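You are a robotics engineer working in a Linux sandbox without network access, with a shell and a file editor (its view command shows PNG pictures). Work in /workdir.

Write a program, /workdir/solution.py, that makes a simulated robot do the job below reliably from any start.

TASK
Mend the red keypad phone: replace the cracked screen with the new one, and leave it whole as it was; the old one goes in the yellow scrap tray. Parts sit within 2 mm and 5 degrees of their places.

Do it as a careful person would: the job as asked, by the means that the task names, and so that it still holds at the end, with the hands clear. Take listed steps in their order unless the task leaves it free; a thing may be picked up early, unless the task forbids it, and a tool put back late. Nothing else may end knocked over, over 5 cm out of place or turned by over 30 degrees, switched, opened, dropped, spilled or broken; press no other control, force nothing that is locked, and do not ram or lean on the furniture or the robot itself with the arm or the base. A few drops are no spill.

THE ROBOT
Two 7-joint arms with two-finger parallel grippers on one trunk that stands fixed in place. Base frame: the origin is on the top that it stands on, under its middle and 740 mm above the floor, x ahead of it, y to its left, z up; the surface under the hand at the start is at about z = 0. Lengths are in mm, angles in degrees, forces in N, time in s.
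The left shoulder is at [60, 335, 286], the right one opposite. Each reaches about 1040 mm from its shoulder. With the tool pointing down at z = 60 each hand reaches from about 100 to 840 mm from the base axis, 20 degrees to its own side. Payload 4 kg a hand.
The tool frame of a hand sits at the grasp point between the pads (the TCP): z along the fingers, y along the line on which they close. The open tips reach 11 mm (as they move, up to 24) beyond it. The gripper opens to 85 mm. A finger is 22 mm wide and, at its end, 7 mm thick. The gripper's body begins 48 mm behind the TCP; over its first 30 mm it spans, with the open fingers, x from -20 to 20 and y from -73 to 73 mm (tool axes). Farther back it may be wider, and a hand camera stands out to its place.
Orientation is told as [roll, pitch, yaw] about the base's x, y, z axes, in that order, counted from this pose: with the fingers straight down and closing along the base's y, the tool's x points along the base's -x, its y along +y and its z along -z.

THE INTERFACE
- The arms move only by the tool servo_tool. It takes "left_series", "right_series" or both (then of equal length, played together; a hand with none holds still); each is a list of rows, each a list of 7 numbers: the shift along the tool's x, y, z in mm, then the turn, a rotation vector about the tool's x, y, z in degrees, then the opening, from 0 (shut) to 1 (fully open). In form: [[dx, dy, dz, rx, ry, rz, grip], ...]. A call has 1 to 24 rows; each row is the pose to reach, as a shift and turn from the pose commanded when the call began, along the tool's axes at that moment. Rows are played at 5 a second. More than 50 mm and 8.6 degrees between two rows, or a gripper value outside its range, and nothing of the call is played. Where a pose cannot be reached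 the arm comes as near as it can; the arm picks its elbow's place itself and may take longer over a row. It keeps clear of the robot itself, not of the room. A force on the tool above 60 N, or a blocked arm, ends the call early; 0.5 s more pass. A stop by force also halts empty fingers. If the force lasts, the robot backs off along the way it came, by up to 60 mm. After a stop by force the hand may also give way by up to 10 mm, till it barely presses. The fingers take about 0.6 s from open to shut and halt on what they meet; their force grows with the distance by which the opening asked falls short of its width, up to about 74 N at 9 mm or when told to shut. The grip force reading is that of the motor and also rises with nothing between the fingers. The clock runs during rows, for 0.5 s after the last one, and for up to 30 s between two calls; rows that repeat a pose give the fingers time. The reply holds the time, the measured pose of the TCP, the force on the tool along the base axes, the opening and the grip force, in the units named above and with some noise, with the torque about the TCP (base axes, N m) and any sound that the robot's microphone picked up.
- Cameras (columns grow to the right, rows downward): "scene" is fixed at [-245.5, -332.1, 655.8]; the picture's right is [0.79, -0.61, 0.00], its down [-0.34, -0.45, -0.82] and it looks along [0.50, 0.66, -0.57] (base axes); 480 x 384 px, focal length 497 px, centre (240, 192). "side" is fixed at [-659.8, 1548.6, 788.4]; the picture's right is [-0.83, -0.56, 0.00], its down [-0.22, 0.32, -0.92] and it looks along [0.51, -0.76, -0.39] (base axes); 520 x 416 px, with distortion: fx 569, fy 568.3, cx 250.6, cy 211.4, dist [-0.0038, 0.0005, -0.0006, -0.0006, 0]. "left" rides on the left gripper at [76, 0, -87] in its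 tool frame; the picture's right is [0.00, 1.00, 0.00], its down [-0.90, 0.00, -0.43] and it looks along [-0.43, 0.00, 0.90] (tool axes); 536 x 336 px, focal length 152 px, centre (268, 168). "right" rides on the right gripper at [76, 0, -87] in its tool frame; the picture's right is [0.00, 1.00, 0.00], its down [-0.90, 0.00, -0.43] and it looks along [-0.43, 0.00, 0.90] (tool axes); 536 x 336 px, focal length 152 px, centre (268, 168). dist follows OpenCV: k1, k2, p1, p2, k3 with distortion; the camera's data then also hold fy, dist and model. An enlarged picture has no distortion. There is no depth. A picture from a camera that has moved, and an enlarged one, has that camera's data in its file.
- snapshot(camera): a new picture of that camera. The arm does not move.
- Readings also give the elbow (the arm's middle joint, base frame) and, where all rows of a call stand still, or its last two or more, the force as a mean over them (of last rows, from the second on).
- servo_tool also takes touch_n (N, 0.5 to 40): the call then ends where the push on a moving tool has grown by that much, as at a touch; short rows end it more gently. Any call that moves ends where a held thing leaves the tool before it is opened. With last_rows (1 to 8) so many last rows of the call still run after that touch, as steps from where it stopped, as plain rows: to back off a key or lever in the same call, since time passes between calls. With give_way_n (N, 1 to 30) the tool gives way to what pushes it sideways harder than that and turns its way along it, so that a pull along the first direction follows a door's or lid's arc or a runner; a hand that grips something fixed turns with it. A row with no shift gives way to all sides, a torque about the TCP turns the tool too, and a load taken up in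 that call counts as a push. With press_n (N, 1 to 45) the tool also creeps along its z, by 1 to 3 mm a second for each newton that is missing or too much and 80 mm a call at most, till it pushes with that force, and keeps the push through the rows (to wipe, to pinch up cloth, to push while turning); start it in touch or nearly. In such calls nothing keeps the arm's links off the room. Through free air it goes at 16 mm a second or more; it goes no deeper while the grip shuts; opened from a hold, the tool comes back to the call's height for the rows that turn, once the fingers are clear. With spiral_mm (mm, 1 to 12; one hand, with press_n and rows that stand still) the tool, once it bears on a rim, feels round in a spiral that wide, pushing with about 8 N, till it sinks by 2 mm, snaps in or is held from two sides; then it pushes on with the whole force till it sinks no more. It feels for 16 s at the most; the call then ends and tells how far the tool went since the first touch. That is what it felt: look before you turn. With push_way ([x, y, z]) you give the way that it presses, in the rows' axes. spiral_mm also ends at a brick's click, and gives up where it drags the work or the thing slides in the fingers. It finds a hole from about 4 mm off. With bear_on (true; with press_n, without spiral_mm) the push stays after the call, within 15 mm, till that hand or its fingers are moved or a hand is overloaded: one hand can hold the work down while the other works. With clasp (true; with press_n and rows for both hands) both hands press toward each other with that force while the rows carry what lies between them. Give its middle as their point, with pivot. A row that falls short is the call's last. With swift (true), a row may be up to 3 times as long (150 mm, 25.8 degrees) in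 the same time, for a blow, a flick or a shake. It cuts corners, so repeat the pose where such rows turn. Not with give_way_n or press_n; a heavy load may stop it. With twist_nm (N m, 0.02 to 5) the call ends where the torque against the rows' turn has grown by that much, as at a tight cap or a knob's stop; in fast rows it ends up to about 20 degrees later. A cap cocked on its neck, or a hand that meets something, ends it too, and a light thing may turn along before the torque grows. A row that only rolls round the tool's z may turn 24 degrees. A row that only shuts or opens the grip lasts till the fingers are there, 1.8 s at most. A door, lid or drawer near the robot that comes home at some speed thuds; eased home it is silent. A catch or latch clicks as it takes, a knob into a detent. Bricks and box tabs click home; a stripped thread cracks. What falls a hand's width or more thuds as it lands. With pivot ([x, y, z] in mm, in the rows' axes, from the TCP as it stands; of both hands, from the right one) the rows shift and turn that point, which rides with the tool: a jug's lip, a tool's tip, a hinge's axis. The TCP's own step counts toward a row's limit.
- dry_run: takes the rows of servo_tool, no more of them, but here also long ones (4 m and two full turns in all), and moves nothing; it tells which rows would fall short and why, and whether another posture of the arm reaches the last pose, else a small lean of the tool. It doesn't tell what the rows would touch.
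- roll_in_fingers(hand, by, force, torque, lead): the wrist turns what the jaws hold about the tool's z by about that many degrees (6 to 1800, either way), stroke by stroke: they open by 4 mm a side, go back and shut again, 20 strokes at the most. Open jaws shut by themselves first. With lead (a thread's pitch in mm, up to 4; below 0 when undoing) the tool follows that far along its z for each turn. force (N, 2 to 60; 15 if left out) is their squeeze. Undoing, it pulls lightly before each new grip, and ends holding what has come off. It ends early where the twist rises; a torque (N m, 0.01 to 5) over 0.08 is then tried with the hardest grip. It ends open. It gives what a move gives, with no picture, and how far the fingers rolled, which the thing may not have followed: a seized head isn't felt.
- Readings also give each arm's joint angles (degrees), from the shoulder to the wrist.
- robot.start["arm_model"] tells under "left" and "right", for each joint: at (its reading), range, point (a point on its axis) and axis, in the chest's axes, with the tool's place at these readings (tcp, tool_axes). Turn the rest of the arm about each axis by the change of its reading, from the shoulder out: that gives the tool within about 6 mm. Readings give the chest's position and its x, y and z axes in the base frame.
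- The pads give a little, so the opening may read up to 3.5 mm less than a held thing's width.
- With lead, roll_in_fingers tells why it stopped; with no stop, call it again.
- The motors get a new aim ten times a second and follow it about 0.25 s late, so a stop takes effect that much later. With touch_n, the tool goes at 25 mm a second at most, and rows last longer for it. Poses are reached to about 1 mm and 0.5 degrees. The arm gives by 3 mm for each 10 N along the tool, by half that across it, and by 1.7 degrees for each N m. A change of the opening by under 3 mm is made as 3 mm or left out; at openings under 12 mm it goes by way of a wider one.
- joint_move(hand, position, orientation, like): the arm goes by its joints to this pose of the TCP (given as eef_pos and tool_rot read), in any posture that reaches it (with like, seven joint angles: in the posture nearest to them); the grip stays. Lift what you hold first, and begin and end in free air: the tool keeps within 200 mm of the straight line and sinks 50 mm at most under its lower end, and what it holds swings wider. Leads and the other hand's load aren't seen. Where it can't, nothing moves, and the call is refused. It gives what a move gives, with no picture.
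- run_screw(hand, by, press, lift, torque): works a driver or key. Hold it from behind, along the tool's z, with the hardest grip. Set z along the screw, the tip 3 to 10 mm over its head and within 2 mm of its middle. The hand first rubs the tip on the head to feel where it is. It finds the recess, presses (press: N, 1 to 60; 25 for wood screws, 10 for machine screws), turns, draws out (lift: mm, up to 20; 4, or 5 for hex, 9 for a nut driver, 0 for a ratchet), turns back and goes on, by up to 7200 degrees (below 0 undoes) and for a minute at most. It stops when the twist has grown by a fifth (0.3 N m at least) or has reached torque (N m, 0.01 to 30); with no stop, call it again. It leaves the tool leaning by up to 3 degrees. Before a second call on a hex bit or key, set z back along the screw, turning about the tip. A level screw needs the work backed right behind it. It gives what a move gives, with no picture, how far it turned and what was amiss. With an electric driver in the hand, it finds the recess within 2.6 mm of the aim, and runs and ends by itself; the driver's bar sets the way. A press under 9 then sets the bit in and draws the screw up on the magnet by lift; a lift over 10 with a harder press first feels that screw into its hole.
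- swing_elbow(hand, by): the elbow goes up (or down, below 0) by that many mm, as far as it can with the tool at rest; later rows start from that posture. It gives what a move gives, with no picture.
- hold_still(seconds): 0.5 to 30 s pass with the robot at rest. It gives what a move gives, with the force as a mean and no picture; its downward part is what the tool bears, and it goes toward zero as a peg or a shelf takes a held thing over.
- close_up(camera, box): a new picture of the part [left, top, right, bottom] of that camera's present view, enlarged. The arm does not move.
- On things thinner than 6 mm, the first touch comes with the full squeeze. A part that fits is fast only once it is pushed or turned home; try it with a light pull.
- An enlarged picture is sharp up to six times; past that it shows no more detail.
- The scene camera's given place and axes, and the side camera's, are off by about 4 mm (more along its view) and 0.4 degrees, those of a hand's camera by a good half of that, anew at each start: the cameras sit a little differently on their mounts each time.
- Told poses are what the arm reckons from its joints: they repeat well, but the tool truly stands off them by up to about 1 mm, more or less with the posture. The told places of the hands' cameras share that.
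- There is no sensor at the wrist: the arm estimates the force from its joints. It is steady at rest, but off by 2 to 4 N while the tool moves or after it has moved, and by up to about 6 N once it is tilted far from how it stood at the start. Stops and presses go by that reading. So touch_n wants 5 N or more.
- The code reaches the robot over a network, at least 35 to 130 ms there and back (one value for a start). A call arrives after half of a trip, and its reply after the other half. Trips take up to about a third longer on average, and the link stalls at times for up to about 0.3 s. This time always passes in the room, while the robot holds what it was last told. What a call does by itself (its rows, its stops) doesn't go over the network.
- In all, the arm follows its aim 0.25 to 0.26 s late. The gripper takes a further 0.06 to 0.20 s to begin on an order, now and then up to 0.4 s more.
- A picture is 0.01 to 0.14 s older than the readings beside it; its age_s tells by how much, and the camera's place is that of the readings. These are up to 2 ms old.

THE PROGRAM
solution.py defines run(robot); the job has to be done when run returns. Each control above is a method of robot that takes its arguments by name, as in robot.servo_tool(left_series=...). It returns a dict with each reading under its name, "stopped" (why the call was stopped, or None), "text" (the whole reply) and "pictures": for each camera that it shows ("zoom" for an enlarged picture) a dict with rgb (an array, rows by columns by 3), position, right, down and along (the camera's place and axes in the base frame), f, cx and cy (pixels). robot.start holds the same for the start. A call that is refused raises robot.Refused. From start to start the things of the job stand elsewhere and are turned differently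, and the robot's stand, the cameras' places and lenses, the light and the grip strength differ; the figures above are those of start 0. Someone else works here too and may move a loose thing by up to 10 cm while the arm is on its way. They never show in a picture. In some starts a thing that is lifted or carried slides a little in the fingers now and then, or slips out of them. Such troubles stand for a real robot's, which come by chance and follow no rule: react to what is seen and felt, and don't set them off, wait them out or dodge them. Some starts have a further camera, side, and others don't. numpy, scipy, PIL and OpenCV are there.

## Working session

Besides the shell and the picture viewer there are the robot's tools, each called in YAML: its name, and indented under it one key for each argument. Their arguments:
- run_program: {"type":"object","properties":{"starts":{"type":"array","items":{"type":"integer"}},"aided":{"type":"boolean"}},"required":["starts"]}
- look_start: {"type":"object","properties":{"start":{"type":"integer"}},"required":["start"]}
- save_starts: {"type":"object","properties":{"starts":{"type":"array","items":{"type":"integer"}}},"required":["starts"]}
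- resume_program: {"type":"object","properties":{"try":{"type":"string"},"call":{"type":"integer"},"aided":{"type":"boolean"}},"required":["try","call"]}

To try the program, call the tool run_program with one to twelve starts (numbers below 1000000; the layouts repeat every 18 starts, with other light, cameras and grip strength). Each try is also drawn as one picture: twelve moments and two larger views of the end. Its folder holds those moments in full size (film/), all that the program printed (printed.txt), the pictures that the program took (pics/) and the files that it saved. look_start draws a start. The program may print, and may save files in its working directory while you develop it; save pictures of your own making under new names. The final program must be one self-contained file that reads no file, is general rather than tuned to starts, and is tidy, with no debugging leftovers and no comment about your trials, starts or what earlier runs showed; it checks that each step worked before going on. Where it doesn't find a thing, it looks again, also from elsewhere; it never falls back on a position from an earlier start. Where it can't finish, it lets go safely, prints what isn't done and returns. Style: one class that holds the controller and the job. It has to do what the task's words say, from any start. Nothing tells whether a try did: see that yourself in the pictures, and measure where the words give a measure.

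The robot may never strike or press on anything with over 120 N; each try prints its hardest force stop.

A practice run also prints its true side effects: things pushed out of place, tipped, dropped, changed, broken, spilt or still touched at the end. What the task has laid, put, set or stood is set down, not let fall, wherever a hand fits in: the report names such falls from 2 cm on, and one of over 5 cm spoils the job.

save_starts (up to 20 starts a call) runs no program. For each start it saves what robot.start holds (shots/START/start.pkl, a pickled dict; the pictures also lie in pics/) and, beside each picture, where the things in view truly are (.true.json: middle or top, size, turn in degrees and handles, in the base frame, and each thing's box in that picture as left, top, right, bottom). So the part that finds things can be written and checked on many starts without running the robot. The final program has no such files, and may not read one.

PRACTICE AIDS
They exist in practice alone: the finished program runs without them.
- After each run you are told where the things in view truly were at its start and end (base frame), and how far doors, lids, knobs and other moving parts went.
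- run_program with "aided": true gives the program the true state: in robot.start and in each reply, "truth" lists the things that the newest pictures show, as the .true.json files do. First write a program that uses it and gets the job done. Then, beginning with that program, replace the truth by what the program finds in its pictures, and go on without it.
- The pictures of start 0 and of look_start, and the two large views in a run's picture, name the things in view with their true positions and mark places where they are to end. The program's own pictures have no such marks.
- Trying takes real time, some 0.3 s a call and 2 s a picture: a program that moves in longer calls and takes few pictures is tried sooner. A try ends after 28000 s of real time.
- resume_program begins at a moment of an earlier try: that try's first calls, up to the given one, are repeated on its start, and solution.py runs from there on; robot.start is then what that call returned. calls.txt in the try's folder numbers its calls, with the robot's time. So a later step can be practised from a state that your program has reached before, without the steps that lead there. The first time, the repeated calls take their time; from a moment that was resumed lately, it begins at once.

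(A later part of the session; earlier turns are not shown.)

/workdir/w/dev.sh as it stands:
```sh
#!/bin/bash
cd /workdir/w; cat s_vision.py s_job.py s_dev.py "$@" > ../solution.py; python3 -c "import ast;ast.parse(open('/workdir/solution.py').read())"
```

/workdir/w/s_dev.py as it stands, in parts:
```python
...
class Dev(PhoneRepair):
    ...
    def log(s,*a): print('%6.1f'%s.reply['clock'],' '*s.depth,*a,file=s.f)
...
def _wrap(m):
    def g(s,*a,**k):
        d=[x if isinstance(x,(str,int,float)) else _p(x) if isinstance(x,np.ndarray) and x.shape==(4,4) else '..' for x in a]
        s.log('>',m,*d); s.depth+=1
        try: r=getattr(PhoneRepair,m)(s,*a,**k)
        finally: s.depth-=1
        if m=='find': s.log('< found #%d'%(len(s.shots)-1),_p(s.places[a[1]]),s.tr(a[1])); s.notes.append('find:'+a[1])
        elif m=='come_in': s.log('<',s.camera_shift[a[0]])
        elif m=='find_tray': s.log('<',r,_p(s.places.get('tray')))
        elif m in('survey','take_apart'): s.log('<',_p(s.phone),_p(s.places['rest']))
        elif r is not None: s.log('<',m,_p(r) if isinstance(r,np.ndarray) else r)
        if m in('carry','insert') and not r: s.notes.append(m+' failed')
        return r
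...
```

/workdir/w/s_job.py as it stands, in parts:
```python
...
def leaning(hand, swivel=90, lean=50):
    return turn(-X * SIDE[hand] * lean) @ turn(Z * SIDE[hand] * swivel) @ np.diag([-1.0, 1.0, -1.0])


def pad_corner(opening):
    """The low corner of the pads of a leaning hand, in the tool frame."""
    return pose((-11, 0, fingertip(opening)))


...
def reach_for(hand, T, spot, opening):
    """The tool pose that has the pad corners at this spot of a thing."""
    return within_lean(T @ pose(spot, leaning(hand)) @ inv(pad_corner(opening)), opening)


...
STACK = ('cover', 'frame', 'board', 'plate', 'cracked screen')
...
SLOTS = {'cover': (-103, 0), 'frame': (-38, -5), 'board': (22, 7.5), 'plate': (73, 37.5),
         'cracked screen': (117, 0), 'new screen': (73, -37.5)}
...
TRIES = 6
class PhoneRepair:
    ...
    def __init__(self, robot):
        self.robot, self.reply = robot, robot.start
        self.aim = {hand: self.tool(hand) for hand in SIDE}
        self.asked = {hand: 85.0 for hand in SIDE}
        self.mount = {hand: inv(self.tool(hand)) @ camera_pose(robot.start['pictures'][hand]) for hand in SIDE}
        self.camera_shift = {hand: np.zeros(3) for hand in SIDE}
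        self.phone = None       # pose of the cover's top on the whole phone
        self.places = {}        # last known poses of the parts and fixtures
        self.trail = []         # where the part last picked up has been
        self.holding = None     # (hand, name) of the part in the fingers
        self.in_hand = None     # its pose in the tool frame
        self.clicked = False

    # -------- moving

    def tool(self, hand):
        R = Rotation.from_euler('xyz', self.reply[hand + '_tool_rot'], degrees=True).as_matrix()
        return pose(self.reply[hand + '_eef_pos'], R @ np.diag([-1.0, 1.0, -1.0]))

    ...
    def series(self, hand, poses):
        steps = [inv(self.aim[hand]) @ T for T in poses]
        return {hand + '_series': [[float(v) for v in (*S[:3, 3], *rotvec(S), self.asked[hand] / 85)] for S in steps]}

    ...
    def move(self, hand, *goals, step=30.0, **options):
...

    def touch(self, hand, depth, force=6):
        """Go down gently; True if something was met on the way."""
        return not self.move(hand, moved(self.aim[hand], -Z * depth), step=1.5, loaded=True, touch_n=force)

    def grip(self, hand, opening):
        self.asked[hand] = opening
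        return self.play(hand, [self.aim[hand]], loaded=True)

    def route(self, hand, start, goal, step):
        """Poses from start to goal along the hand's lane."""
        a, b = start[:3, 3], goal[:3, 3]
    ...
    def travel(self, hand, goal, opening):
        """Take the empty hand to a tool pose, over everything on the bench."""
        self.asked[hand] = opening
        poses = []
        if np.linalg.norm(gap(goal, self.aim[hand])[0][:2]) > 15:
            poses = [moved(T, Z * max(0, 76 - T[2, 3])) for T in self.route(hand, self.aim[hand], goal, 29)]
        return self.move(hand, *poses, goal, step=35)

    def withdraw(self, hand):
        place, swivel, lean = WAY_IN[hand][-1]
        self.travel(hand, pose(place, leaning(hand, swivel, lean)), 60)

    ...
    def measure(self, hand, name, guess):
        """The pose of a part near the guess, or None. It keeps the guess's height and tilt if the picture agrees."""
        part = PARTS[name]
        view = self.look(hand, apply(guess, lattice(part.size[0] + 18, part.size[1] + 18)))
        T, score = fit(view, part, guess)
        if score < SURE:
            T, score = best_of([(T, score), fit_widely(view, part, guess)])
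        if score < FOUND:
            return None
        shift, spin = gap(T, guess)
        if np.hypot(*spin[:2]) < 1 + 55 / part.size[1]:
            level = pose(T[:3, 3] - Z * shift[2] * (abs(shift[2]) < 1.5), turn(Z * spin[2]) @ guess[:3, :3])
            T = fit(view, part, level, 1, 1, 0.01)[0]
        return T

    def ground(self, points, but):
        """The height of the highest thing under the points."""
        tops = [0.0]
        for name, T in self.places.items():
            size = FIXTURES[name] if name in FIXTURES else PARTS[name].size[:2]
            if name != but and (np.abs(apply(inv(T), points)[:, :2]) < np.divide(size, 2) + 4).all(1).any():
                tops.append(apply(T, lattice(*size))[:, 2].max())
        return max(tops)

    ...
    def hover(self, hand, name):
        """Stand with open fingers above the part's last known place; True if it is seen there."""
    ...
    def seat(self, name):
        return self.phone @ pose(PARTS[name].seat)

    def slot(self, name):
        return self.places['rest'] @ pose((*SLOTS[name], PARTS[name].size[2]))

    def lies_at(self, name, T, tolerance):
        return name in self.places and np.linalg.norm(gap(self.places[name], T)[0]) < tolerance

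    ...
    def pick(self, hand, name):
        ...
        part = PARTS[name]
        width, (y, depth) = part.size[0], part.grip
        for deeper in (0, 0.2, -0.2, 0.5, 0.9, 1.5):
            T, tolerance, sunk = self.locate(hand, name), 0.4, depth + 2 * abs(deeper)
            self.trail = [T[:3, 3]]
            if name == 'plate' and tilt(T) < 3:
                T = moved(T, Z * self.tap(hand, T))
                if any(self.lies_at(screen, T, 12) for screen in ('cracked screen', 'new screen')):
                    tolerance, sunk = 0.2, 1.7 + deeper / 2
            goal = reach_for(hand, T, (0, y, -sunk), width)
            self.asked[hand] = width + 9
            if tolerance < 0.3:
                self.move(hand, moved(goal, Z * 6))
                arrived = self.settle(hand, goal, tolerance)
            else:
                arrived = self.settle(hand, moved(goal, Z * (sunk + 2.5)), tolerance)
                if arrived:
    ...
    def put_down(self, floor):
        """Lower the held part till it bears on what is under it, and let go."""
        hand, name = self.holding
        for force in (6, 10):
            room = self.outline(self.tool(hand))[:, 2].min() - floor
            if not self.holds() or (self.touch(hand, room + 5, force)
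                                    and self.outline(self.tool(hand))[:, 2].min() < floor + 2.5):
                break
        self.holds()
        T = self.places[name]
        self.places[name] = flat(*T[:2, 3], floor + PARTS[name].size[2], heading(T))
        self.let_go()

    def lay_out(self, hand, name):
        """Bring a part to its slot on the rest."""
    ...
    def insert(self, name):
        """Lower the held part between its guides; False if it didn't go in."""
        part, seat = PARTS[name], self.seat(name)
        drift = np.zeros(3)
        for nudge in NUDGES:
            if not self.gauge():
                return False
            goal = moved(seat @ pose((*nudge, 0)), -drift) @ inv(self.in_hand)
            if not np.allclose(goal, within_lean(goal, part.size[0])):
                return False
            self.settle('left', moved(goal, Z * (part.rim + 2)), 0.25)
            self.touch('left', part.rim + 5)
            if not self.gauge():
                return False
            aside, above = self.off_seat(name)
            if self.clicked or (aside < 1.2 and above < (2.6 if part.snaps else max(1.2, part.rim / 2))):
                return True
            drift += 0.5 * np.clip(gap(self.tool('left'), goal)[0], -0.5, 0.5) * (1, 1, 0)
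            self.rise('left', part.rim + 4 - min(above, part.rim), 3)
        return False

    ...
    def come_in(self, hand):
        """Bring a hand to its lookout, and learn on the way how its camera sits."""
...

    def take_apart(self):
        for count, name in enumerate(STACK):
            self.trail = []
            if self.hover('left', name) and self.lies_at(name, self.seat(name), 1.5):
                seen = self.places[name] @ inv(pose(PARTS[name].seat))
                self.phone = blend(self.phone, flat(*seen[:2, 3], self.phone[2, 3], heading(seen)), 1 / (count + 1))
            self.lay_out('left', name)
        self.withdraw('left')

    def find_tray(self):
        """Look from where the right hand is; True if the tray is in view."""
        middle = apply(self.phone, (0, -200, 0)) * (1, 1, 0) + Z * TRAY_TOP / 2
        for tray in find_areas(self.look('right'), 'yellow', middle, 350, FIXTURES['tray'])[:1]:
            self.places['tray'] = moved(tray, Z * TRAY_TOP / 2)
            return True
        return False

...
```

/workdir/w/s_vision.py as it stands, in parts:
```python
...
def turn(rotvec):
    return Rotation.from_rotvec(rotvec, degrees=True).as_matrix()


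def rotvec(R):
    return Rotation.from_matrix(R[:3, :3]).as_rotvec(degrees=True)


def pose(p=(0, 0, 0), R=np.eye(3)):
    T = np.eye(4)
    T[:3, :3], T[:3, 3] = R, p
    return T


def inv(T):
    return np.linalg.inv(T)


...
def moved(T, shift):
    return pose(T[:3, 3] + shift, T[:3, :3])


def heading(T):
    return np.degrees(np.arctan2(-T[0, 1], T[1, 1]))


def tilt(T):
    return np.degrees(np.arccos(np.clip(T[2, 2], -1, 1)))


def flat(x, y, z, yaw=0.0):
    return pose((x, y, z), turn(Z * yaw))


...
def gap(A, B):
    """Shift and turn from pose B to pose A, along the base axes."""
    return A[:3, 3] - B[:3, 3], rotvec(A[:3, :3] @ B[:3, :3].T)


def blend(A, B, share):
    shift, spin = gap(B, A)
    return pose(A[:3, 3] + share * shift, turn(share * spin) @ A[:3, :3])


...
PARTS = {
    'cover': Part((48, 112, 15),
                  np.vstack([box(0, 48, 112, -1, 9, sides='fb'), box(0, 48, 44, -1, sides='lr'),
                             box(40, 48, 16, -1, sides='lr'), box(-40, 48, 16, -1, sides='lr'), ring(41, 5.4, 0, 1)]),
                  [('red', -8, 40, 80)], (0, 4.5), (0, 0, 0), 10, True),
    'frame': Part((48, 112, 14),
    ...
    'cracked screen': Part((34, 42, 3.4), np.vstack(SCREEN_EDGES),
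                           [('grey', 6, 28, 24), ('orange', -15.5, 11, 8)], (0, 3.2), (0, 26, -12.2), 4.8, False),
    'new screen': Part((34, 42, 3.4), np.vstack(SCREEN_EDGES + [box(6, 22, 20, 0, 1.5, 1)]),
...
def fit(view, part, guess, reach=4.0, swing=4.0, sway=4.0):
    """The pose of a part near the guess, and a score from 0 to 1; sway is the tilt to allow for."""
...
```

```bash
cd /workdir; cut -c1-210 runs/024_start3/log.txt | head -130
```

```text
   0.0  > survey
   0.0   > come_in left
   7.4   < [-1.71  0.67  0.65]
  13.9   measure #3 cover [175.33 339.04  32.  ] r[ 0.   -0.   -0.15] free 0.98 dz -0.2 d [ 0.71 -2.48 -0.  ] true [175.0, 340.0, 24.0] 0.0 0 w 58.3
  13.9   > tap left [175.33 339.04  32.  ] r[ 0.   -0.   -0.15]
  17.5    touch 9.0 True [ 0.3  0.9 -4.9] [ 0.1 -0.  -0.1]
  18.3   < tap 0.33564407841902977
  18.3  < [175.33 339.04  32.33] r[ 0.    0.   -0.15] [155.88 541.18  11.33] r[0. 0. 0.]
  18.3  > take_apart
  19.7   measure #4 cover [175.63 339.02  32.32] r[ 0.   0.  -0.1] free 0.96 dz -0.6 d [ 0.3  -0.02 -0.01] true [175.0, 340.0, 24.0] 0.0 0 w 58.3
  19.7   > lay_out left cover
  19.7    > pick left cover
  20.8     measure #5 cover [175.6  338.98  32.31] r[ 0.    0.   -0.19] free 0.96 dz -0.4 d [-0.03 -0.04 -0.01] true [175.0, 340.0, 24.0] 0.0 0 w 58.3
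  23.8     settle [0.17 0.07 0.08] [-0.1   0.   -0.11] 3s
  25.4     touch 7.0 False [-0.4 -0.4 -7.1] [0. 0. 0.]
  31.1     ~ ['heard: pop']
  31.1     measure #6 cover [175.64 339.64  47.3 ] r[ 0.   -0.   -0.64] free 0.90 dz -1.2 d [ 0.04  0.36 -0.01] true [175.0, 340.0, 39.0] 0.0 0 w 48.0
  31.1    > carry [ 52.88 541.18  26.33] r[0. 0. 0.]
  36.6    < carry True
  36.6    > put_down 11.331186541069656
  38.6     touch 11.5 True [ 0.2  0.5 -6.4] [-0.  -0.  -0.1]
  41.5    measure #7 cover [ 51.94 540.94  26.34] r[ 0.   -0.    0.14] free 0.98 dz 1.0 d [-0.55 -0.59  0.01] true [51.0, 542.0, 19.0] 0.0 0 w 57.2
  44.7   measure #8 frame [175.35 339.02  31.32] r[ 0.   -0.   -0.26] free 0.96 dz -0.8 d [ 0.01 -0.01 -0.01] true [175.0, 340.0, 24.0] 0.0 0 w 57.2
  44.7   > lay_out left frame
  44.7    > pick left frame
  45.8     measure #9 frame [175.64 338.91  31.31] r[ 0.    0.   -0.27] free 0.97 dz -1.0 d [ 0.29 -0.12 -0.01] true [175.0, 340.0, 24.0] 0.0 0 w 57.2
  47.4     settle [0.14 0.04 0.18] [-0.2   0.13 -0.08] 2s
  50.1     touch 14.0 False [  0.    0.5 -14.7] [-0.   -0.06  0.08]
  55.5     ~ ['heard: pop']
  55.5     measure #10 frame [175.8  338.64  46.99] r[ 0.    0.   -0.08] free 0.88 dz -0.8 d [-0.23  0.23 -0.01] true [176.0, 340.0, 39.0] 0.0 0 w 48.0
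  55.5    > carry [117.88 536.18  25.33] r[0. 0. 0.]
  60.2    < carry True
  60.2    > put_down 11.331186541069656
  62.2     touch 11.4 True [ 0.1 -0.7 -6.3] [-0.1  0.   0. ]
  65.2    measure #11 frame [117.6  536.64  25.33] r[-0.  -0.  -0.1] free 1.00 dz -0.1 d [0.1 0.2 0. ] true [117.0, 537.0, 18.0] 0.0 0 w 56.8
  68.0   measure #12 board [175.2  339.28  23.11] r[ 0.   -0.   -0.17] free 0.98 dz -0.9 d [-0.13  0.24 -0.02] true [175.0, 340.0, 23.0] 0.0 0 w 48.8
  68.0   > lay_out left board
  68.0    > pick left board
  69.1     measure #13 board [175.31 339.23  23.09] r[ 0.   -0.   -0.16] free 1.00 dz -0.8 d [ 0.11 -0.05 -0.02] true [175.0, 340.0, 23.0] 0.0 0 w 48.8
  70.9     settle [-0.34  0.2   0.35] [ 0.1  -0.06 -0.26] 2s
  72.4     touch 5.8 False [ 0.2  0.  -6.2] [0. 0. 0.]
  77.9     ~ ['heard: pop']
  77.9     measure #14 board [175.22 339.25  37.38] r[-0.42 -2.47 -0.35] free 0.97 dz 0.0 d [-0.15  0.35 -0.79] true [175.0, 340.0, 38.0] 0.0 0 w 38.7
  77.9    > carry [177.88 548.68  12.53] r[0. 0. 0.]
  82.6    < carry True
  82.6    > put_down 11.331186541069656
  84.8     touch 10.9 False [ 0.8 -0.5 -8.7] [-0.01  0.26 -0.11]
  85.9     touch 2.1 False [ 0.   0.1 -0.1] [-0.1  -0.07 -0.02]
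  89.4    measure #15 board [178.25 547.96  12.51] r[0.   0.   0.07] free 0.99 dz -1.1 d [ 0.18 -0.43 -0.02] true [177.0, 548.0, 12.0] 0.0 0 w 47.5
  92.2   measure #16 plate [175.45 365.38  21.73] r[ 0.   -0.   -0.15] free 0.92 dz -0.4 d [ 0.05  0.34 -0.  ] true [175.0, 366.0, 21.0] 0.0 0 w 43.6
  92.2   > lay_out left plate
  92.2    > pick left plate
  93.2     measure #17 plate [175.52 365.47  21.72] r[ 0.  -0.  -0.1] free 0.99 dz -0.6 d [ 0.07  0.09 -0.  ] true [175.0, 366.0, 21.0] 0.0 0 w 43.6
  93.2     > tap left [175.52 365.47  21.72] r[ 0.  -0.  -0.1]
  96.8      touch 9.0 True [ 0.3  0.3 -4.2] [0. 0. 0.]
  97.6     < tap -0.2932907056807892
 105.2     settle [ 0.06 -0.17 -0.16] [-0.   0.  -0.2] 6s
 107.8     measure #18 plate [175.24 365.49  29.43] r[ 0.  -0.  -0.2] free 0.97 dz 0.2 d [-0.08  0.12  0.  ] true [175.0, 366.0, 28.0] 0.0 0 w 34.1
 107.8    > carry [228.88 578.68  12.93] r[0. 0. 0.]
 112.7    < carry True
 112.7    > put_down 11.331186541069656
 114.5     touch 11.3 True [ 0.4  0.  -3.7] [0. 0. 0.]
 116.1     touch 7.6 True [0.  0.1 0. ] [0. 0. 0.]
 119.2    measure #19 plate [228.35 578.78  16.65] r[ 0.  -0.   0.2] free 1.00 dz -0.0 d [-0.12  0.13  3.72] true [228.0, 579.0, 15.0] 0.0 0 w 42.9
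 122.0   measure #20 cracked screen None free 0.00 dz 4.3 d None  w 42.9
 122.0   > lay_out left cracked screen
 122.0    > pick left cracked screen
 123.4     measure #21 cracked screen None free 0.00 dz 4.4 d None  w 42.9
 123.4     > find left cracked screen ..
 134.4      !! left  ["left hand out of reach, approached as far as the arm can: row 5 (row 5: the arm would meet the robot's body; short by 15.0 mm and 0.0 degrees)"] [143.3 393.7 100.2] goal [130.4  386.4  10
 144.1      !! left  ["left hand out of reach, approached as far as the arm can: row 7 (row 7: the arm would meet the robot's body; short by 11.0 mm and 0.0 degrees)"] [175.4 350.5 101.1] goal [175.4  311.4  10
 144.1     < found #26 [266.24 201.07  17.78] r[ 0.    0.   20.38] 
 146.4     !! left  ["left hand out of reach, approached as far as the arm can: row 2 (row 2: the arm would meet the robot's body; short by 28.0 mm and 3.0 degrees)"] [175.4 350.7 100.9] goal [262.47 211.2   57
 146.4     measure #27 cracked screen [266.94 200.29  14.89] r[-4.7  -0.04 19.52] free 0.71 dz -0.0 d [ 0.71 -0.79 -2.89]  w 44.4
 149.9     !! left  ['left hand out of reach, approached as far as the arm can: row 9 (row 9: joint 4, 7 at its end (1 is at the shoulder); short by 8.0 mm and 1.0 degrees)'] [207.3 300.5  79.2] goal [263.04 21
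 149.9     settle [-55.74  88.44  39.32] [  2.95   0.24 -12.51] 4s
 151.0     !! left  ['left hand out of reach, approached as far as the arm can: row 2 (row 2: joint 4, 7 at its end (1 is at the shoulder); short by 25.0 mm and 3.0 degrees)'] [208.5 300.4  78.9] goal [263.   2
 151.0     measure #28 cracked screen [266.47 200.29  14.87] r[-4.7  -0.05 19.66] free 0.73 dz -0.7 d [-0.48  0.   -0.02]  w 44.4
 152.4     !! left  ['left hand out of reach, approached as far as the arm can: row 1 (row 1: joint 4, 7 at its end (1 is at the shoulder); short by 7.0 mm and 1.0 degrees)'] [209.3 300.   78.8] goal [262.54 21
 152.4     settle [-53.24  87.98  38.94] [  2.85   0.22 -12.66] 1s
 153.4     !! left  ['left hand out of reach, approached as far as the arm can: row 2 (row 2: joint 4, 7 at its end (1 is at the shoulder); short by 25.0 mm and 3.0 degrees)'] [210.1 299.5  78. ] goal [262.49 2
 153.4     measure #29 cracked screen [266.41 200.49  14.85] r[-4.7  -0.05 19.77] free 0.74 dz -0.6 d [-0.06  0.21 -0.02]  w 44.4
 154.8     !! left  ['left hand out of reach, approached as far as the arm can: row 1 (row 1: joint 4, 7 at its end (1 is at the shoulder); short by 7.0 mm and 1.0 degrees)'] [211.  299.1  77.9] goal [262.46 21
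 154.8     settle [-51.46  86.88  38.06] [  2.85   0.23 -12.27] 1s
 155.8     !! left  ['left hand out of reach, approached as far as the arm can: row 2 (row 2: joint 4, 7 at its end (1 is at the shoulder); short by 24.0 mm and 3.0 degrees)'] [212.  298.8  77.9] goal [262.41 2
 155.8     measure #30 cracked screen [266.63 200.08  14.83] r[-4.7  -0.05 19.63] free 0.73 dz -0.7 d [ 0.22 -0.41 -0.02]  w 44.4
 157.2     !! left  ['left hand out of reach, approached as far as the arm can: row 1 (row 1: joint 4, 7 at its end (1 is at the shoulder); short by 7.0 mm and 1.0 degrees)'] [213.  298.7  77.7] goal [262.72 21
 157.2     settle [-49.72  86.93  37.87] [  2.84   0.23 -12.12] 1s
 158.3     !! left  ['left hand out of reach, approached as far as the arm can: row 2 (row 2: joint 4, 7 at its end (1 is at the shoulder); short by 24.0 mm and 3.0 degrees)'] [214.1 298.   77.5] goal [262.66 2
 158.3     measure #31 cracked screen [266.66 199.98  14.83] r[-4.7  -0.05 19.68] free 0.74 dz -0.4 d [ 0.04 -0.11 -0.01]  w 44.4
 159.7     !! left  ['left hand out of reach, approached as far as the arm can: row 1 (row 1: joint 4, 7 at its end (1 is at the shoulder); short by 7.0 mm and 1.0 degrees)'] [214.9 297.9  76.3] goal [262.76 21
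 159.7     settle [-47.86  86.3   36.48] [  2.81  -0.02 -11.86] 1s
 160.7     !! left  ['left hand out of reach, approached as far as the arm can: row 2 (row 2: joint 4, 7 at its end (1 is at the shoulder); short by 25.0 mm and 3.0 degrees)'] [214.9 297.9  76.4] goal [262.68 2
 160.7     measure #32 cracked screen [266.51 200.08  14.81] r[-4.7  -0.05 19.75] free 0.73 dz -0.6 d [-0.15  0.1  -0.02]  w 44.4
 162.1     !! left  ['left hand out of reach, approached as far as the arm can: row 1 (row 1: joint 4, 7 at its end (1 is at the shoulder); short by 7.0 mm and 1.0 degrees)'] [215.9 297.2  76.4] goal [262.61 21
 162.1     settle [-46.71  85.61  36.59] [  2.8   -0.02 -11.93] 1s
 163.3  !! left  ['left hand out of reach, approached as far as the arm can: row 3 (row 3: joint 4, 7 at its end (1 is at the shoulder); short by 9.0 mm and 0.0 degrees)'] [217.3 299.2  93.1] goal [215.9 297.2 
```

```bash
cd /workdir/w; cat > t1.py <<'E'
def run(robot):
    d=Dev(robot); d.phone=flat(175,340,32); d.come_in('left'); d.come_in('right')
    d.travel('right',reach_for('right',flat(255,470,60),(0,0,0),34),44)
    for y in (480,502,520,540,560,580,600):
        o=[]
        for x in (195,210,222,235,250,272,290):
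            k=''
            for yaw in (0,25,-25):
                G=reach_for('right',flat(x,y,11,yaw),(0,0,0),34)
                k+='#' if 'every row' in robot.dry_run(**d.series('right',[moved(G,Z*30),G]))['text'] else '.'
            o.append(k)
        print(y,*o)
    r=robot.close_up(camera='left',box=[220,60,310,260]); print(r['pictures']['zoom']['rgb'].shape,r['pictures']['zoom']['f'],[k for k in r])
E
./dev.sh t1.py
```

```text
(no output)
```

run_program:
  starts: [3]
  aided: true

```text
start 3: the program ran to its end; ended at 39 s after 158 calls; force stops 0; side effects: none; picture: runs/025_start3/film.png
truly, at the start (base frame, mm): new screen middle [268.0, 199.0, 13.0], turned -69.0 degrees; red faceplate middle [175.0, 340.0, 19.0], turned -90.0 degrees; inner frame middle [175.0, 340.0, 24.0], turned -90.0 degrees; red battery cover middle [175.0, 340.0, 24.0], turned -90.0 degrees; yellow scrap tray top [80.0, 155.0, 4.0], turned -90.0 degrees; keypad phone leaflet middle [479.0, 214.0, 133.0], turned -93.0 degrees; screen rest middle [263.0, 197.0, 6.0], turned -69.0 degrees; ribbed rest middle [155.0, 540.0, 6.0], turned -90.0 degrees; yellow scrap tray middle [80.0, 155.0, 13.0], turned -90.0 degrees
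truly, at the end (base frame, mm): new screen middle [268.0, 199.0, 13.0], turned -69.0 degrees; red faceplate middle [175.0, 340.0, 19.0], turned -90.0 degrees; inner frame middle [175.0, 340.0, 24.0], turned -90.0 degrees; red battery cover middle [175.0, 340.0, 24.0], turned -90.0 degrees; yellow scrap tray top [80.0, 155.0, 4.0], turned -90.0 degrees; ribbed rest middle [155.0, 540.0, 6.0], turned -90.0 degrees; screen rest middle [263.0, 197.0, 6.0], turned -69.0 degrees; keypad phone leaflet middle [479.0, 214.0, 133.0], turned -93.0 degrees; yellow scrap tray middle [80.0, 155.0, 13.0], turned -90.0 degrees
480 ##. ##. ##. ### ### ### ###
502 ##. ##. ##. ##. ### ### ###
520 ##. ##. ##. ##. ##. ### ###
540 ##. ##. ##. ##. ##. ### ###
560 ##. ##. ##. ##. ##. ##. #.#
580 ##. ##. ##. #.. #.. #.. #.#
600 #.. #.. #.. #.. #.. #.. #.#
(336, 536, 3) 256.1 ['stopped', 'text', '1.68 times; it has an f, cx and cy of its own', 'truth', 'pictures']
```

```bash
cd /workdir/w; cat > t1.py <<'E'
def run(robot):
    d=Dev(robot); d.phone=flat(175,340,32); d.come_in('left')
    def scan(h,pts):
        for x,y in pts:
            d.travel(h,reach_for(h,flat(x,y,70),(0,0,0),34),44); o=[]; why=set()
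            for lean in (50,35,20):
                k=''
                for yaw in (-90,-60,-40,-20,20,40,60,90):
                    G=flat(x,y,8,yaw)@pose(R=leaning(h,90,lean))@inv(pad_corner(34))
                    t=robot.dry_run(**d.series(h,[moved(G,Z*30),G]))['text']; k+='#' if 'every row' in t else 'b' if "robot's body" in t else '.'
                o.append(k)
            print(h,x,y,*o)
    scan('left',[(60,530),(120,480),(175,440),(175,366),(175,310),(255,400),(255,470),(260,570)]); d.withdraw('left'); d.come_in('right')
    scan('right',[(255,200),(255,330),(255,440),(240,500),(275,545),(255,200),(160,180),(100,160)])
E
./dev.sh t1.py
```

```text
(no output)
```

run_program:
  starts: [3]
  aided: true

```text
start 3: the program ran to its end; ended at 103 s after 410 calls; force stops 0; side effects: none; picture: runs/026_start3/film.png
truly, at the start (base frame, mm): new screen middle [268.0, 199.0, 13.0], turned -69.0 degrees; red faceplate middle [175.0, 340.0, 19.0], turned -90.0 degrees; inner frame middle [175.0, 340.0, 24.0], turned -90.0 degrees; red battery cover middle [175.0, 340.0, 24.0], turned -90.0 degrees; yellow scrap tray top [80.0, 155.0, 4.0], turned -90.0 degrees; keypad phone leaflet middle [479.0, 214.0, 133.0], turned -93.0 degrees; screen rest middle [263.0, 197.0, 6.0], turned -69.0 degrees; ribbed rest middle [155.0, 540.0, 6.0], turned -90.0 degrees; yellow scrap tray middle [80.0, 155.0, 13.0], turned -90.0 degrees
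truly, at the end (base frame, mm): new screen middle [268.0, 199.0, 13.0], turned -69.0 degrees; red faceplate middle [175.0, 340.0, 19.0], turned -90.0 degrees; inner frame middle [175.0, 340.0, 24.0], turned -90.0 degrees; red battery cover middle [175.0, 340.0, 24.0], turned -90.0 degrees; yellow scrap tray top [80.0, 155.0, 4.0], turned -90.0 degrees; yellow scrap tray middle [80.0, 155.0, 13.0], turned -90.0 degrees; ribbed rest middle [155.0, 540.0, 6.0], turned -90.0 degrees; screen rest middle [263.0, 197.0, 6.0], turned -69.0 degrees; keypad phone leaflet middle [479.0, 214.0, 133.0], turned -93.0 degrees
left 60 530 ######## ######## .######.
left 120 480 ######## #######. .####...
left 175 440 #######. ######.. ####....
left 175 366 #####.bb ####.... ........
left 175 310 ####bbbb ###.bbbb .....bbb
left 255 400 ######.. #####... ####....
left 255 470 #######. ######.. ######..
left 260 570 ######## #######. #######.
right 255 200 bbb##### bb###### ########
right 255 330 bbb####. ..#####. .#######
right 255 440 bbb###.. ...###.. ..####..
right 240 500 ...#.... ...#.... ........
right 275 545 ...#.... ...#.... ........
right 255 200 ######## ######## ########
right 160 180 bbb##### ######## ########
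right 100 160 bbb##### bbb##### b#######
```

```bash
cd /workdir/w; cat > t1.py <<'E'
import re
def run(robot):
    d=Dev(robot); d.phone=flat(175,340,32); d.come_in('left'); d.come_in('right'); h='right'
    for x,y in [(255,200),(228,502),(272,540),(228,577),(272,500),(255,440)]:
        d.travel(h,reach_for(h,flat(x,y,40),(0,0,0),34),44); print(x,y,d.reply['right_joint angles'],d.reply['right_elbow']); k=[]
        for yaw in (-30,-20,-10,0,10,20,30):
            G=flat(x,y,9,yaw)@pose(R=leaning(h))@inv(pad_corner(34))
            t=robot.dry_run(**d.series(h,[moved(G,Z*30),G]))['text']; k.append('#' if 'every row' in t else ' '.join(re.findall(r'row \d: ([^;(]*)',t)[-1:]+re.findall(r'short by [\d.]+ mm and [\d.]+',t)[-1:]).replace('short by','').replace(' at its end','').replace('mm and','/'))
        print('   ',k)
    print([j['range'] for j in robot.start['arm_model']['right']['joints']] if 'joints' in robot.start['arm_model']['right'] else robot.start['arm_model']['right'].keys())
E
./dev.sh t1.py
```

```text
(no output)
```

run_program:
  starts: [3,9]
  aided: true

```text
start 3: the program ran to its end; ended at 32 s after 57 calls; force stops 0; side effects: none; picture: runs/027_start3/film.png
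truly, at the start (base frame, mm): new screen middle [268.0, 199.0, 13.0], turned -69.0 degrees; red faceplate middle [175.0, 340.0, 19.0], turned -90.0 degrees; inner frame middle [175.0, 340.0, 24.0], turned -90.0 degrees; red battery cover middle [175.0, 340.0, 24.0], turned -90.0 degrees; yellow scrap tray top [80.0, 155.0, 4.0], turned -90.0 degrees; keypad phone leaflet middle [479.0, 214.0, 133.0], turned -93.0 degrees; screen rest middle [263.0, 197.0, 6.0], turned -69.0 degrees; ribbed rest middle [155.0, 540.0, 6.0], turned -90.0 degrees; yellow scrap tray middle [80.0, 155.0, 13.0], turned -90.0 degrees
truly, at the end (base frame, mm): new screen middle [268.0, 199.0, 13.0], turned -69.0 degrees; red faceplate middle [175.0, 340.0, 19.0], turned -90.0 degrees; inner frame middle [175.0, 340.0, 24.0], turned -90.0 degrees; red battery cover middle [175.0, 340.0, 24.0], turned -90.0 degrees; yellow scrap tray top [80.0, 155.0, 4.0], turned -90.0 degrees; ribbed rest middle [155.0, 540.0, 6.0], turned -90.0 degrees; screen rest middle [263.0, 197.0, 6.0], turned -69.0 degrees; keypad phone leaflet middle [479.0, 214.0, 133.0], turned -93.0 degrees; yellow scrap tray middle [80.0, 155.0, 13.0], turned -90.0 degrees
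255 200 [68.3, 47.6, 18.1, 127.0, -134.9, 53.0, 161.4] [181.1, -42.0, 568.0]
    ['#', '#', '#', '#', '#', '#', '#']
228 502 [71.3, 63.5, -5.3, 69.1, -94.0, 9.2, 108.4] [185.9, 25.1, 473.9]
    ['the arm would meet the other arm  2.0 / 9.0', '#', '#', '#', '#', '#', '#']
272 540 [74.7, 69.3, 9.2, 54.2, -73.3, 20.6, 77.6] [169.2, 48.9, 433.9]
    ['the arm would meet the other arm  1.0 / 7.0', '#', '#', '#', '#', '#', '#']
228 577 [81.3, 73.2, 17.2, 45.5, -67.2, 22.7, 61.4] [127.0, 67.9, 405.9]
    ['the arm would meet the other arm  3.0 / 18.0', 'the arm would meet the other arm  2.0 / 8.0', '#', '#', '#', '#', 'joint 4   3.0 / 4.0']
272 500 [68.9, 64.7, -2.2, 65.8, -83.3, 14.0, 98.0] [201.9, 23.0, 466.0]
    ['#', '#', '#', '#', '#', '#', '#']
255 440 [69.2, 58.5, -0.4, 82.3, -119.1, 17.6, 134.2] [192.1, 4.1, 505.8]
    ['#', '#', '#', '#', '#', '#', '#']
dict_keys(['at', 'range', 'point', 'axis', 'slides', 'tcp', 'tool_axes'])

start 9: the program ran to its end; ended at 27 s after 57 calls; force stops 0; side effects: none; picture: runs/027_start9/film.png
truly, at the start (base frame, mm): new screen middle [238.0, 177.0, 13.0], turned -84.0 degrees; inner frame middle [175.0, 340.0, 24.0], turned -90.0 degrees; red battery cover middle [175.0, 340.0, 24.0], turned -90.0 degrees; yellow scrap tray top [80.0, 155.0, 4.0], turned -90.0 degrees; keypad phone leaflet middle [488.0, 276.0, 133.0], turned -98.0 degrees; screen rest middle [233.0, 176.0, 6.0], turned -84.0 degrees; yellow scrap tray middle [80.0, 155.0, 13.0], turned -90.0 degrees; ribbed rest middle [155.0, 540.0, 6.0], turned -90.0 degrees
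truly, at the end (base frame, mm): new screen middle [238.0, 177.0, 13.0], turned -84.0 degrees; inner frame middle [175.0, 340.0, 24.0], turned -90.0 degrees; red battery cover middle [175.0, 340.0, 24.0], turned -90.0 degrees; yellow scrap tray top [80.0, 155.0, 4.0], turned -90.0 degrees; ribbed rest middle [155.0, 540.0, 6.0], turned -90.0 degrees; screen rest middle [233.0, 176.0, 6.0], turned -84.0 degrees; keypad phone leaflet middle [488.0, 276.0, 133.0], turned -98.0 degrees; yellow scrap tray middle [80.0, 155.0, 13.0], turned -90.0 degrees
255 200 [67.8, 47.5, 17.0, 127.1, -135.9, 52.8, 162.3] [183.0, -44.1, 569.1]
    ['#', '#', '#', '#', '#', '#', '#']
228 502 [71.9, 63.6, -4.0, 68.8, -92.8, 10.2, 106.5] [182.0, 26.1, 473.1]
    ['the arm would meet the other arm  2.0 / 9.0', '#', '#', '#', '#', '#', '#']
272 540 [74.9, 69.4, 10.2, 53.8, -73.2, 21.5, 77.0] [168.1, 49.0, 433.0]
    ['the arm would meet the other arm  1.0 / 7.0', '#', '#', '#', '#', '#', '#']
228 577 [81.6, 73.2, 17.8, 45.6, -67.4, 22.8, 60.8] [124.9, 68.1, 405.0]
    ['the arm would meet the other arm  3.0 / 18.0', 'the arm would meet the other arm  1.0 / 8.0', '#', '#', '#', '#', 'joint 4   3.0 / 4.0']
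272 500 [69.2, 64.6, -1.4, 66.0, -85.0, 14.4, 99.0] [200.0, 23.0, 466.2]
    ['#', '#', '#', '#', '#', '#', '#']
255 440 [70.8, 58.5, 2.3, 82.6, -119.3, 19.3, 132.6] [183.0, 7.0, 506.0]
    ['#', '#', '#', '#', '#', '#', '#']
dict_keys(['at', 'range', 'point', 'axis', 'slides', 'tcp', 'tool_axes'])
```

```bash
cd /workdir/w; cat > ed.py <<'E'
def sub(f,old,new):
    s=open(f).read(); assert s.count(old)==1,(s.count(old),old); open(f,'w').write(s.replace(old,new))
def between(f,a,b,new):
    s=open(f).read(); i=s.index(a); j=s.index(b,i+1); open(f,'w').write(s[:i]+new+s[j:])
J='/workdir/w/s_job.py'; V='/workdir/w/s_vision.py'; D='/workdir/w/s_dev.py'
E
python3 - <<'E'
from ed import *
sub(V,"[('grey', 6, 28, 24), ('orange'","[('grey', 6, 19, 17), ('orange'")
between(J,"    def touch(","    def grip(",'''    def touch(self, hand, depth, force=6):
        """Go down gently; True if something was met on the way."""
        if not self.move(hand, moved(self.aim[hand], -Z * depth), step=1.5, loaded=True, touch_n=force):
            return True
        lag = self.tool(hand)[2, 3] - self.aim[hand][2, 3]
        if lag > 1.0:
            self.move(hand, moved(self.aim[hand], Z * (lag - 0.5)), loaded=True)
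        return lag > 1.0

''')
between(J,"        shift, spin = gap(T, guess)\n        if np.hypot","    def ground(",'''        spin, higher = rotvec(inv(guess) @ T), T[2, 3] - guess[2, 3]
        spin *= np.abs(spin) > (1 + 55 / part.size[1], 3.5, 0)
        T = pose(T[:3, 3] - Z * higher * (abs(higher) < 1.8), guess[:3, :3] @ turn(spin))
        return fit(view, part, T, 1, 1, 0.01)[0]

''')
sub(J,"tolerance, sunk = 0.2, 1.7 + deeper / 2","tolerance, sunk = 0.2, self.pinch + deeper / 2")
sub(J,"        self.clicked = False\n\n    # -------- moving","        self.slots = dict(SLOTS)\n        self.pinch = 1.6        # depth of a grip that takes the plate and leaves the screen under it\n        self.clicked = False\n\n    # -------- moving")
sub(J,"pose((*SLOTS[name], ","pose((*self.slots[name], ")
sub(J,"self.touch(hand, room + 5, force)","self.touch(hand, room + 7, force)")
sub(J,"if self.clicked or (aside < 1.2 and above < (2.6 if part.snaps else max(1.2, part.rim / 2))):","low = above < max(1.3, 1.3 * part.snaps + 0.4 * part.rim) and tilt(self.places[name]) < 3\n            if self.clicked or (low and aside < 1.2):")
between(J,"    def take_apart(","    def find_tray(",'''    def part_plate_from_screen(self):
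        """If the cracked screen came along under the plate, lift the plate off it with a shallower grip."""
        for _ in range(TRIES):
            if self.places['plate'][2, 3] < self.slot('plate')[2, 3] + 1.8:
                return
            self.places['cracked screen'] = moved(self.places['plate'], -Z * PARTS['plate'].size[2])
            self.slots.update({'plate': self.slots['cracked screen'], 'cracked screen': self.slots['plate']})
            self.pinch -= 0.12
            self.lay_out('left', 'plate')
        raise RuntimeError('the plate did not come off the cracked screen')

    def take_apart(self):
        for count, name in enumerate(STACK):
            if self.hover('left', name) and self.lies_at(name, self.seat(name), 1.5):
                seen = self.places[name] @ inv(pose(PARTS[name].seat))
                self.phone = blend(self.phone, flat(*seen[:2, 3], self.phone[2, 3], heading(seen)), 1 / (count + 1))
            self.lay_out('left', name)
            if name == 'plate':
                self.part_plate_from_screen()
        self.withdraw('left')

''')
sub(D,"        if m=='find': s.log(","        if m in('take_apart','survey'): s.log(s.reply['left_joint angles'],s.reply['left_elbow'])\n        if m=='find': s.log(")
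E
./dev.sh
```

```text
(no output)
```

run_program:
  starts: [3,5,4,8]
  aided: true

```text
start 3: the program ran to its end; ended at 380 s after 283 calls; force stops 0; side effects: none; picture: runs/028_start3/film.png
truly, at the start (base frame, mm): new screen middle [268.0, 199.0, 13.0], turned -69.0 degrees; red faceplate middle [175.0, 340.0, 19.0], turned -90.0 degrees; inner frame middle [175.0, 340.0, 24.0], turned -90.0 degrees; red battery cover middle [175.0, 340.0, 24.0], turned -90.0 degrees; yellow scrap tray top [80.0, 155.0, 4.0], turned -90.0 degrees; keypad phone leaflet middle [479.0, 214.0, 133.0], turned -93.0 degrees; screen rest middle [263.0, 197.0, 6.0], turned -69.0 degrees; ribbed rest middle [155.0, 540.0, 6.0], turned -90.0 degrees; yellow scrap tray middle [80.0, 155.0, 13.0], turned -90.0 degrees
truly, at the end (base frame, mm): new screen middle [175.0, 366.0, 18.0], turned -90.0 degrees; red faceplate middle [175.0, 340.0, 19.0], turned -90.0 degrees; inner frame middle [175.0, 340.0, 24.0], turned -90.0 degrees; red battery cover middle [175.0, 340.0, 24.0], turned -90.0 degrees; cracked screen middle [74.0, 171.0, 6.0], turned -55.0 degrees; yellow scrap tray top [80.0, 155.0, 4.0], turned -90.0 degrees; screen rest middle [263.0, 197.0, 6.0], turned -69.0 degrees; ribbed rest middle [155.0, 540.0, 6.0], turned -90.0 degrees; yellow scrap tray middle [80.0, 155.0, 13.0], turned -90.0 degrees; keypad phone leaflet middle [479.0, 214.0, 133.0], turned -93.0 degrees
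Done: the phone is whole with its new screen, and the cracked one is in the scrap tray.
380.0 find:new screen p24 p24 p12

start 5: the program ran to its end; ended at 397 s after 309 calls; force stops 0; side effects: none; picture: runs/028_start5/film.png
truly, at the start (base frame, mm): new screen middle [267.0, 202.0, 13.0], turned -111.0 degrees; inner frame middle [175.0, 340.0, 24.0], turned -90.0 degrees; red battery cover middle [175.0, 340.0, 24.0], turned -90.0 degrees; yellow scrap tray top [80.0, 155.0, 4.0], turned -90.0 degrees; keypad phone leaflet middle [461.0, 362.0, 133.0], turned -100.0 degrees; screen rest middle [262.0, 204.0, 6.0], turned -111.0 degrees; ribbed rest middle [155.0, 540.0, 6.0], turned -90.0 degrees; yellow scrap tray middle [80.0, 155.0, 13.0], turned -90.0 degrees
truly, at the end (base frame, mm): new screen middle [175.0, 366.0, 18.0], turned -90.0 degrees; inner frame middle [175.0, 340.0, 24.0], turned -90.0 degrees; red battery cover middle [175.0, 340.0, 24.0], turned -90.0 degrees; cracked screen middle [78.0, 164.0, 6.0], turned -55.0 degrees; yellow scrap tray top [80.0, 155.0, 4.0], turned -90.0 degrees; ribbed rest middle [155.0, 540.0, 6.0], turned -90.0 degrees; screen rest middle [262.0, 204.0, 6.0], turned -111.0 degrees; yellow scrap tray middle [80.0, 155.0, 13.0], turned -90.0 degrees; keypad phone leaflet middle [461.0, 362.0, 133.0], turned -100.0 degrees
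Done: the phone is whole with its new screen, and the cracked one is in the scrap tray.
396.9 !reach find:new screen p18 p33 p20

start 4: the program ran to its end; ended at 382 s after 318 calls; force stops 0; side effects: none; picture: runs/028_start4/film.png
truly, at the start (base frame, mm): new screen middle [213.0, 136.0, 13.0], turned -84.0 degrees; red faceplate middle [175.0, 340.0, 19.0], turned -90.0 degrees; inner frame middle [175.0, 340.0, 24.0], turned -90.0 degrees; red battery cover middle [175.0, 340.0, 24.0], turned -90.0 degrees; yellow scrap tray top [80.0, 155.0, 4.0], turned -90.0 degrees; keypad phone leaflet middle [453.0, 222.0, 133.0], turned -90.0 degrees; screen rest middle [208.0, 135.0, 6.0], turned -84.0 degrees; ribbed rest middle [155.0, 540.0, 6.0], turned -90.0 degrees; yellow scrap tray middle [80.0, 155.0, 13.0], turned -90.0 degrees
truly, at the end (base frame, mm): new screen middle [175.0, 366.0, 18.0], turned -90.0 degrees; red faceplate middle [175.0, 340.0, 19.0], turned -90.0 degrees; inner frame middle [175.0, 340.0, 24.0], turned -90.0 degrees; red battery cover middle [175.0, 340.0, 24.0], turned -90.0 degrees; cracked screen middle [81.0, 161.0, 6.0], turned -54.0 degrees; yellow scrap tray top [80.0, 155.0, 4.0], turned -90.0 degrees; screen rest middle [208.0, 135.0, 6.0], turned -84.0 degrees; ribbed rest middle [155.0, 540.0, 6.0], turned -90.0 degrees; keypad phone leaflet middle [453.0, 222.0, 133.0], turned -90.0 degrees; yellow scrap tray middle [80.0, 155.0, 13.0], turned -90.0 degrees
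Done: the phone is whole with its new screen, and the cracked one is in the scrap tray.
382.0 find:new screen p25 p32 p21

start 8: the program ran to its end; ended at 152 s after 128 calls; force stops 0; side effects: none; picture: runs/028_start8/film.png
truly, at the start (base frame, mm): new screen middle [224.0, 166.0, 13.0], turned -76.0 degrees; red faceplate middle [175.0, 340.0, 19.0], turned -90.0 degrees; inner frame middle [175.0, 340.0, 24.0], turned -90.0 degrees; red battery cover middle [175.0, 340.0, 24.0], turned -90.0 degrees; yellow scrap tray top [80.0, 155.0, 4.0], turned -90.0 degrees; keypad phone leaflet middle [471.0, 376.0, 133.0], turned -79.0 degrees; screen rest middle [219.0, 165.0, 6.0], turned -76.0 degrees; ribbed rest middle [155.0, 540.0, 6.0], turned -90.0 degrees; yellow scrap tray middle [80.0, 155.0, 13.0], turned -90.0 degrees
truly, at the end (base frame, mm): key mat middle [175.0, 315.0, 19.0], turned -90.0 degrees; new screen middle [224.0, 166.0, 13.0], turned -76.0 degrees; backing plate middle [175.0, 366.0, 21.0], turned -90.0 degrees; keypad battery middle [106.0, 525.0, 23.0], turned -95.0 degrees; red faceplate middle [175.0, 340.0, 19.0], turned -90.0 degrees; keypad board middle [146.0, 477.0, 12.0], turned -94.0 degrees; inner frame middle [107.0, 544.0, 18.0], turned -95.0 degrees; red battery cover middle [49.0, 543.0, 19.0], turned -90.0 degrees; cracked screen middle [175.0, 366.0, 18.0], turned -90.0 degrees; yellow scrap tray top [80.0, 155.0, 4.0], turned -90.0 degrees; ribbed rest middle [155.0, 540.0, 6.0], turned -90.0 degrees; keypad phone leaflet middle [471.0, 376.0, 133.0], turned -79.0 degrees; screen rest middle [219.0, 165.0, 6.0], turned -76.0 degrees; yellow scrap tray middle [80.0, 155.0, 13.0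], turned -90.0 degrees
Stopped: the board could not be picked up. Not done: take the phone apart, bring the new screen, scrap the cracked screen, fit the new screen, fit the plate, fit the board, fit the frame, fit the cover.
152.2 !reach !ng left the tool; the commanded pose is  find:board carry failed !ng left the tool; the commanded pose is
```

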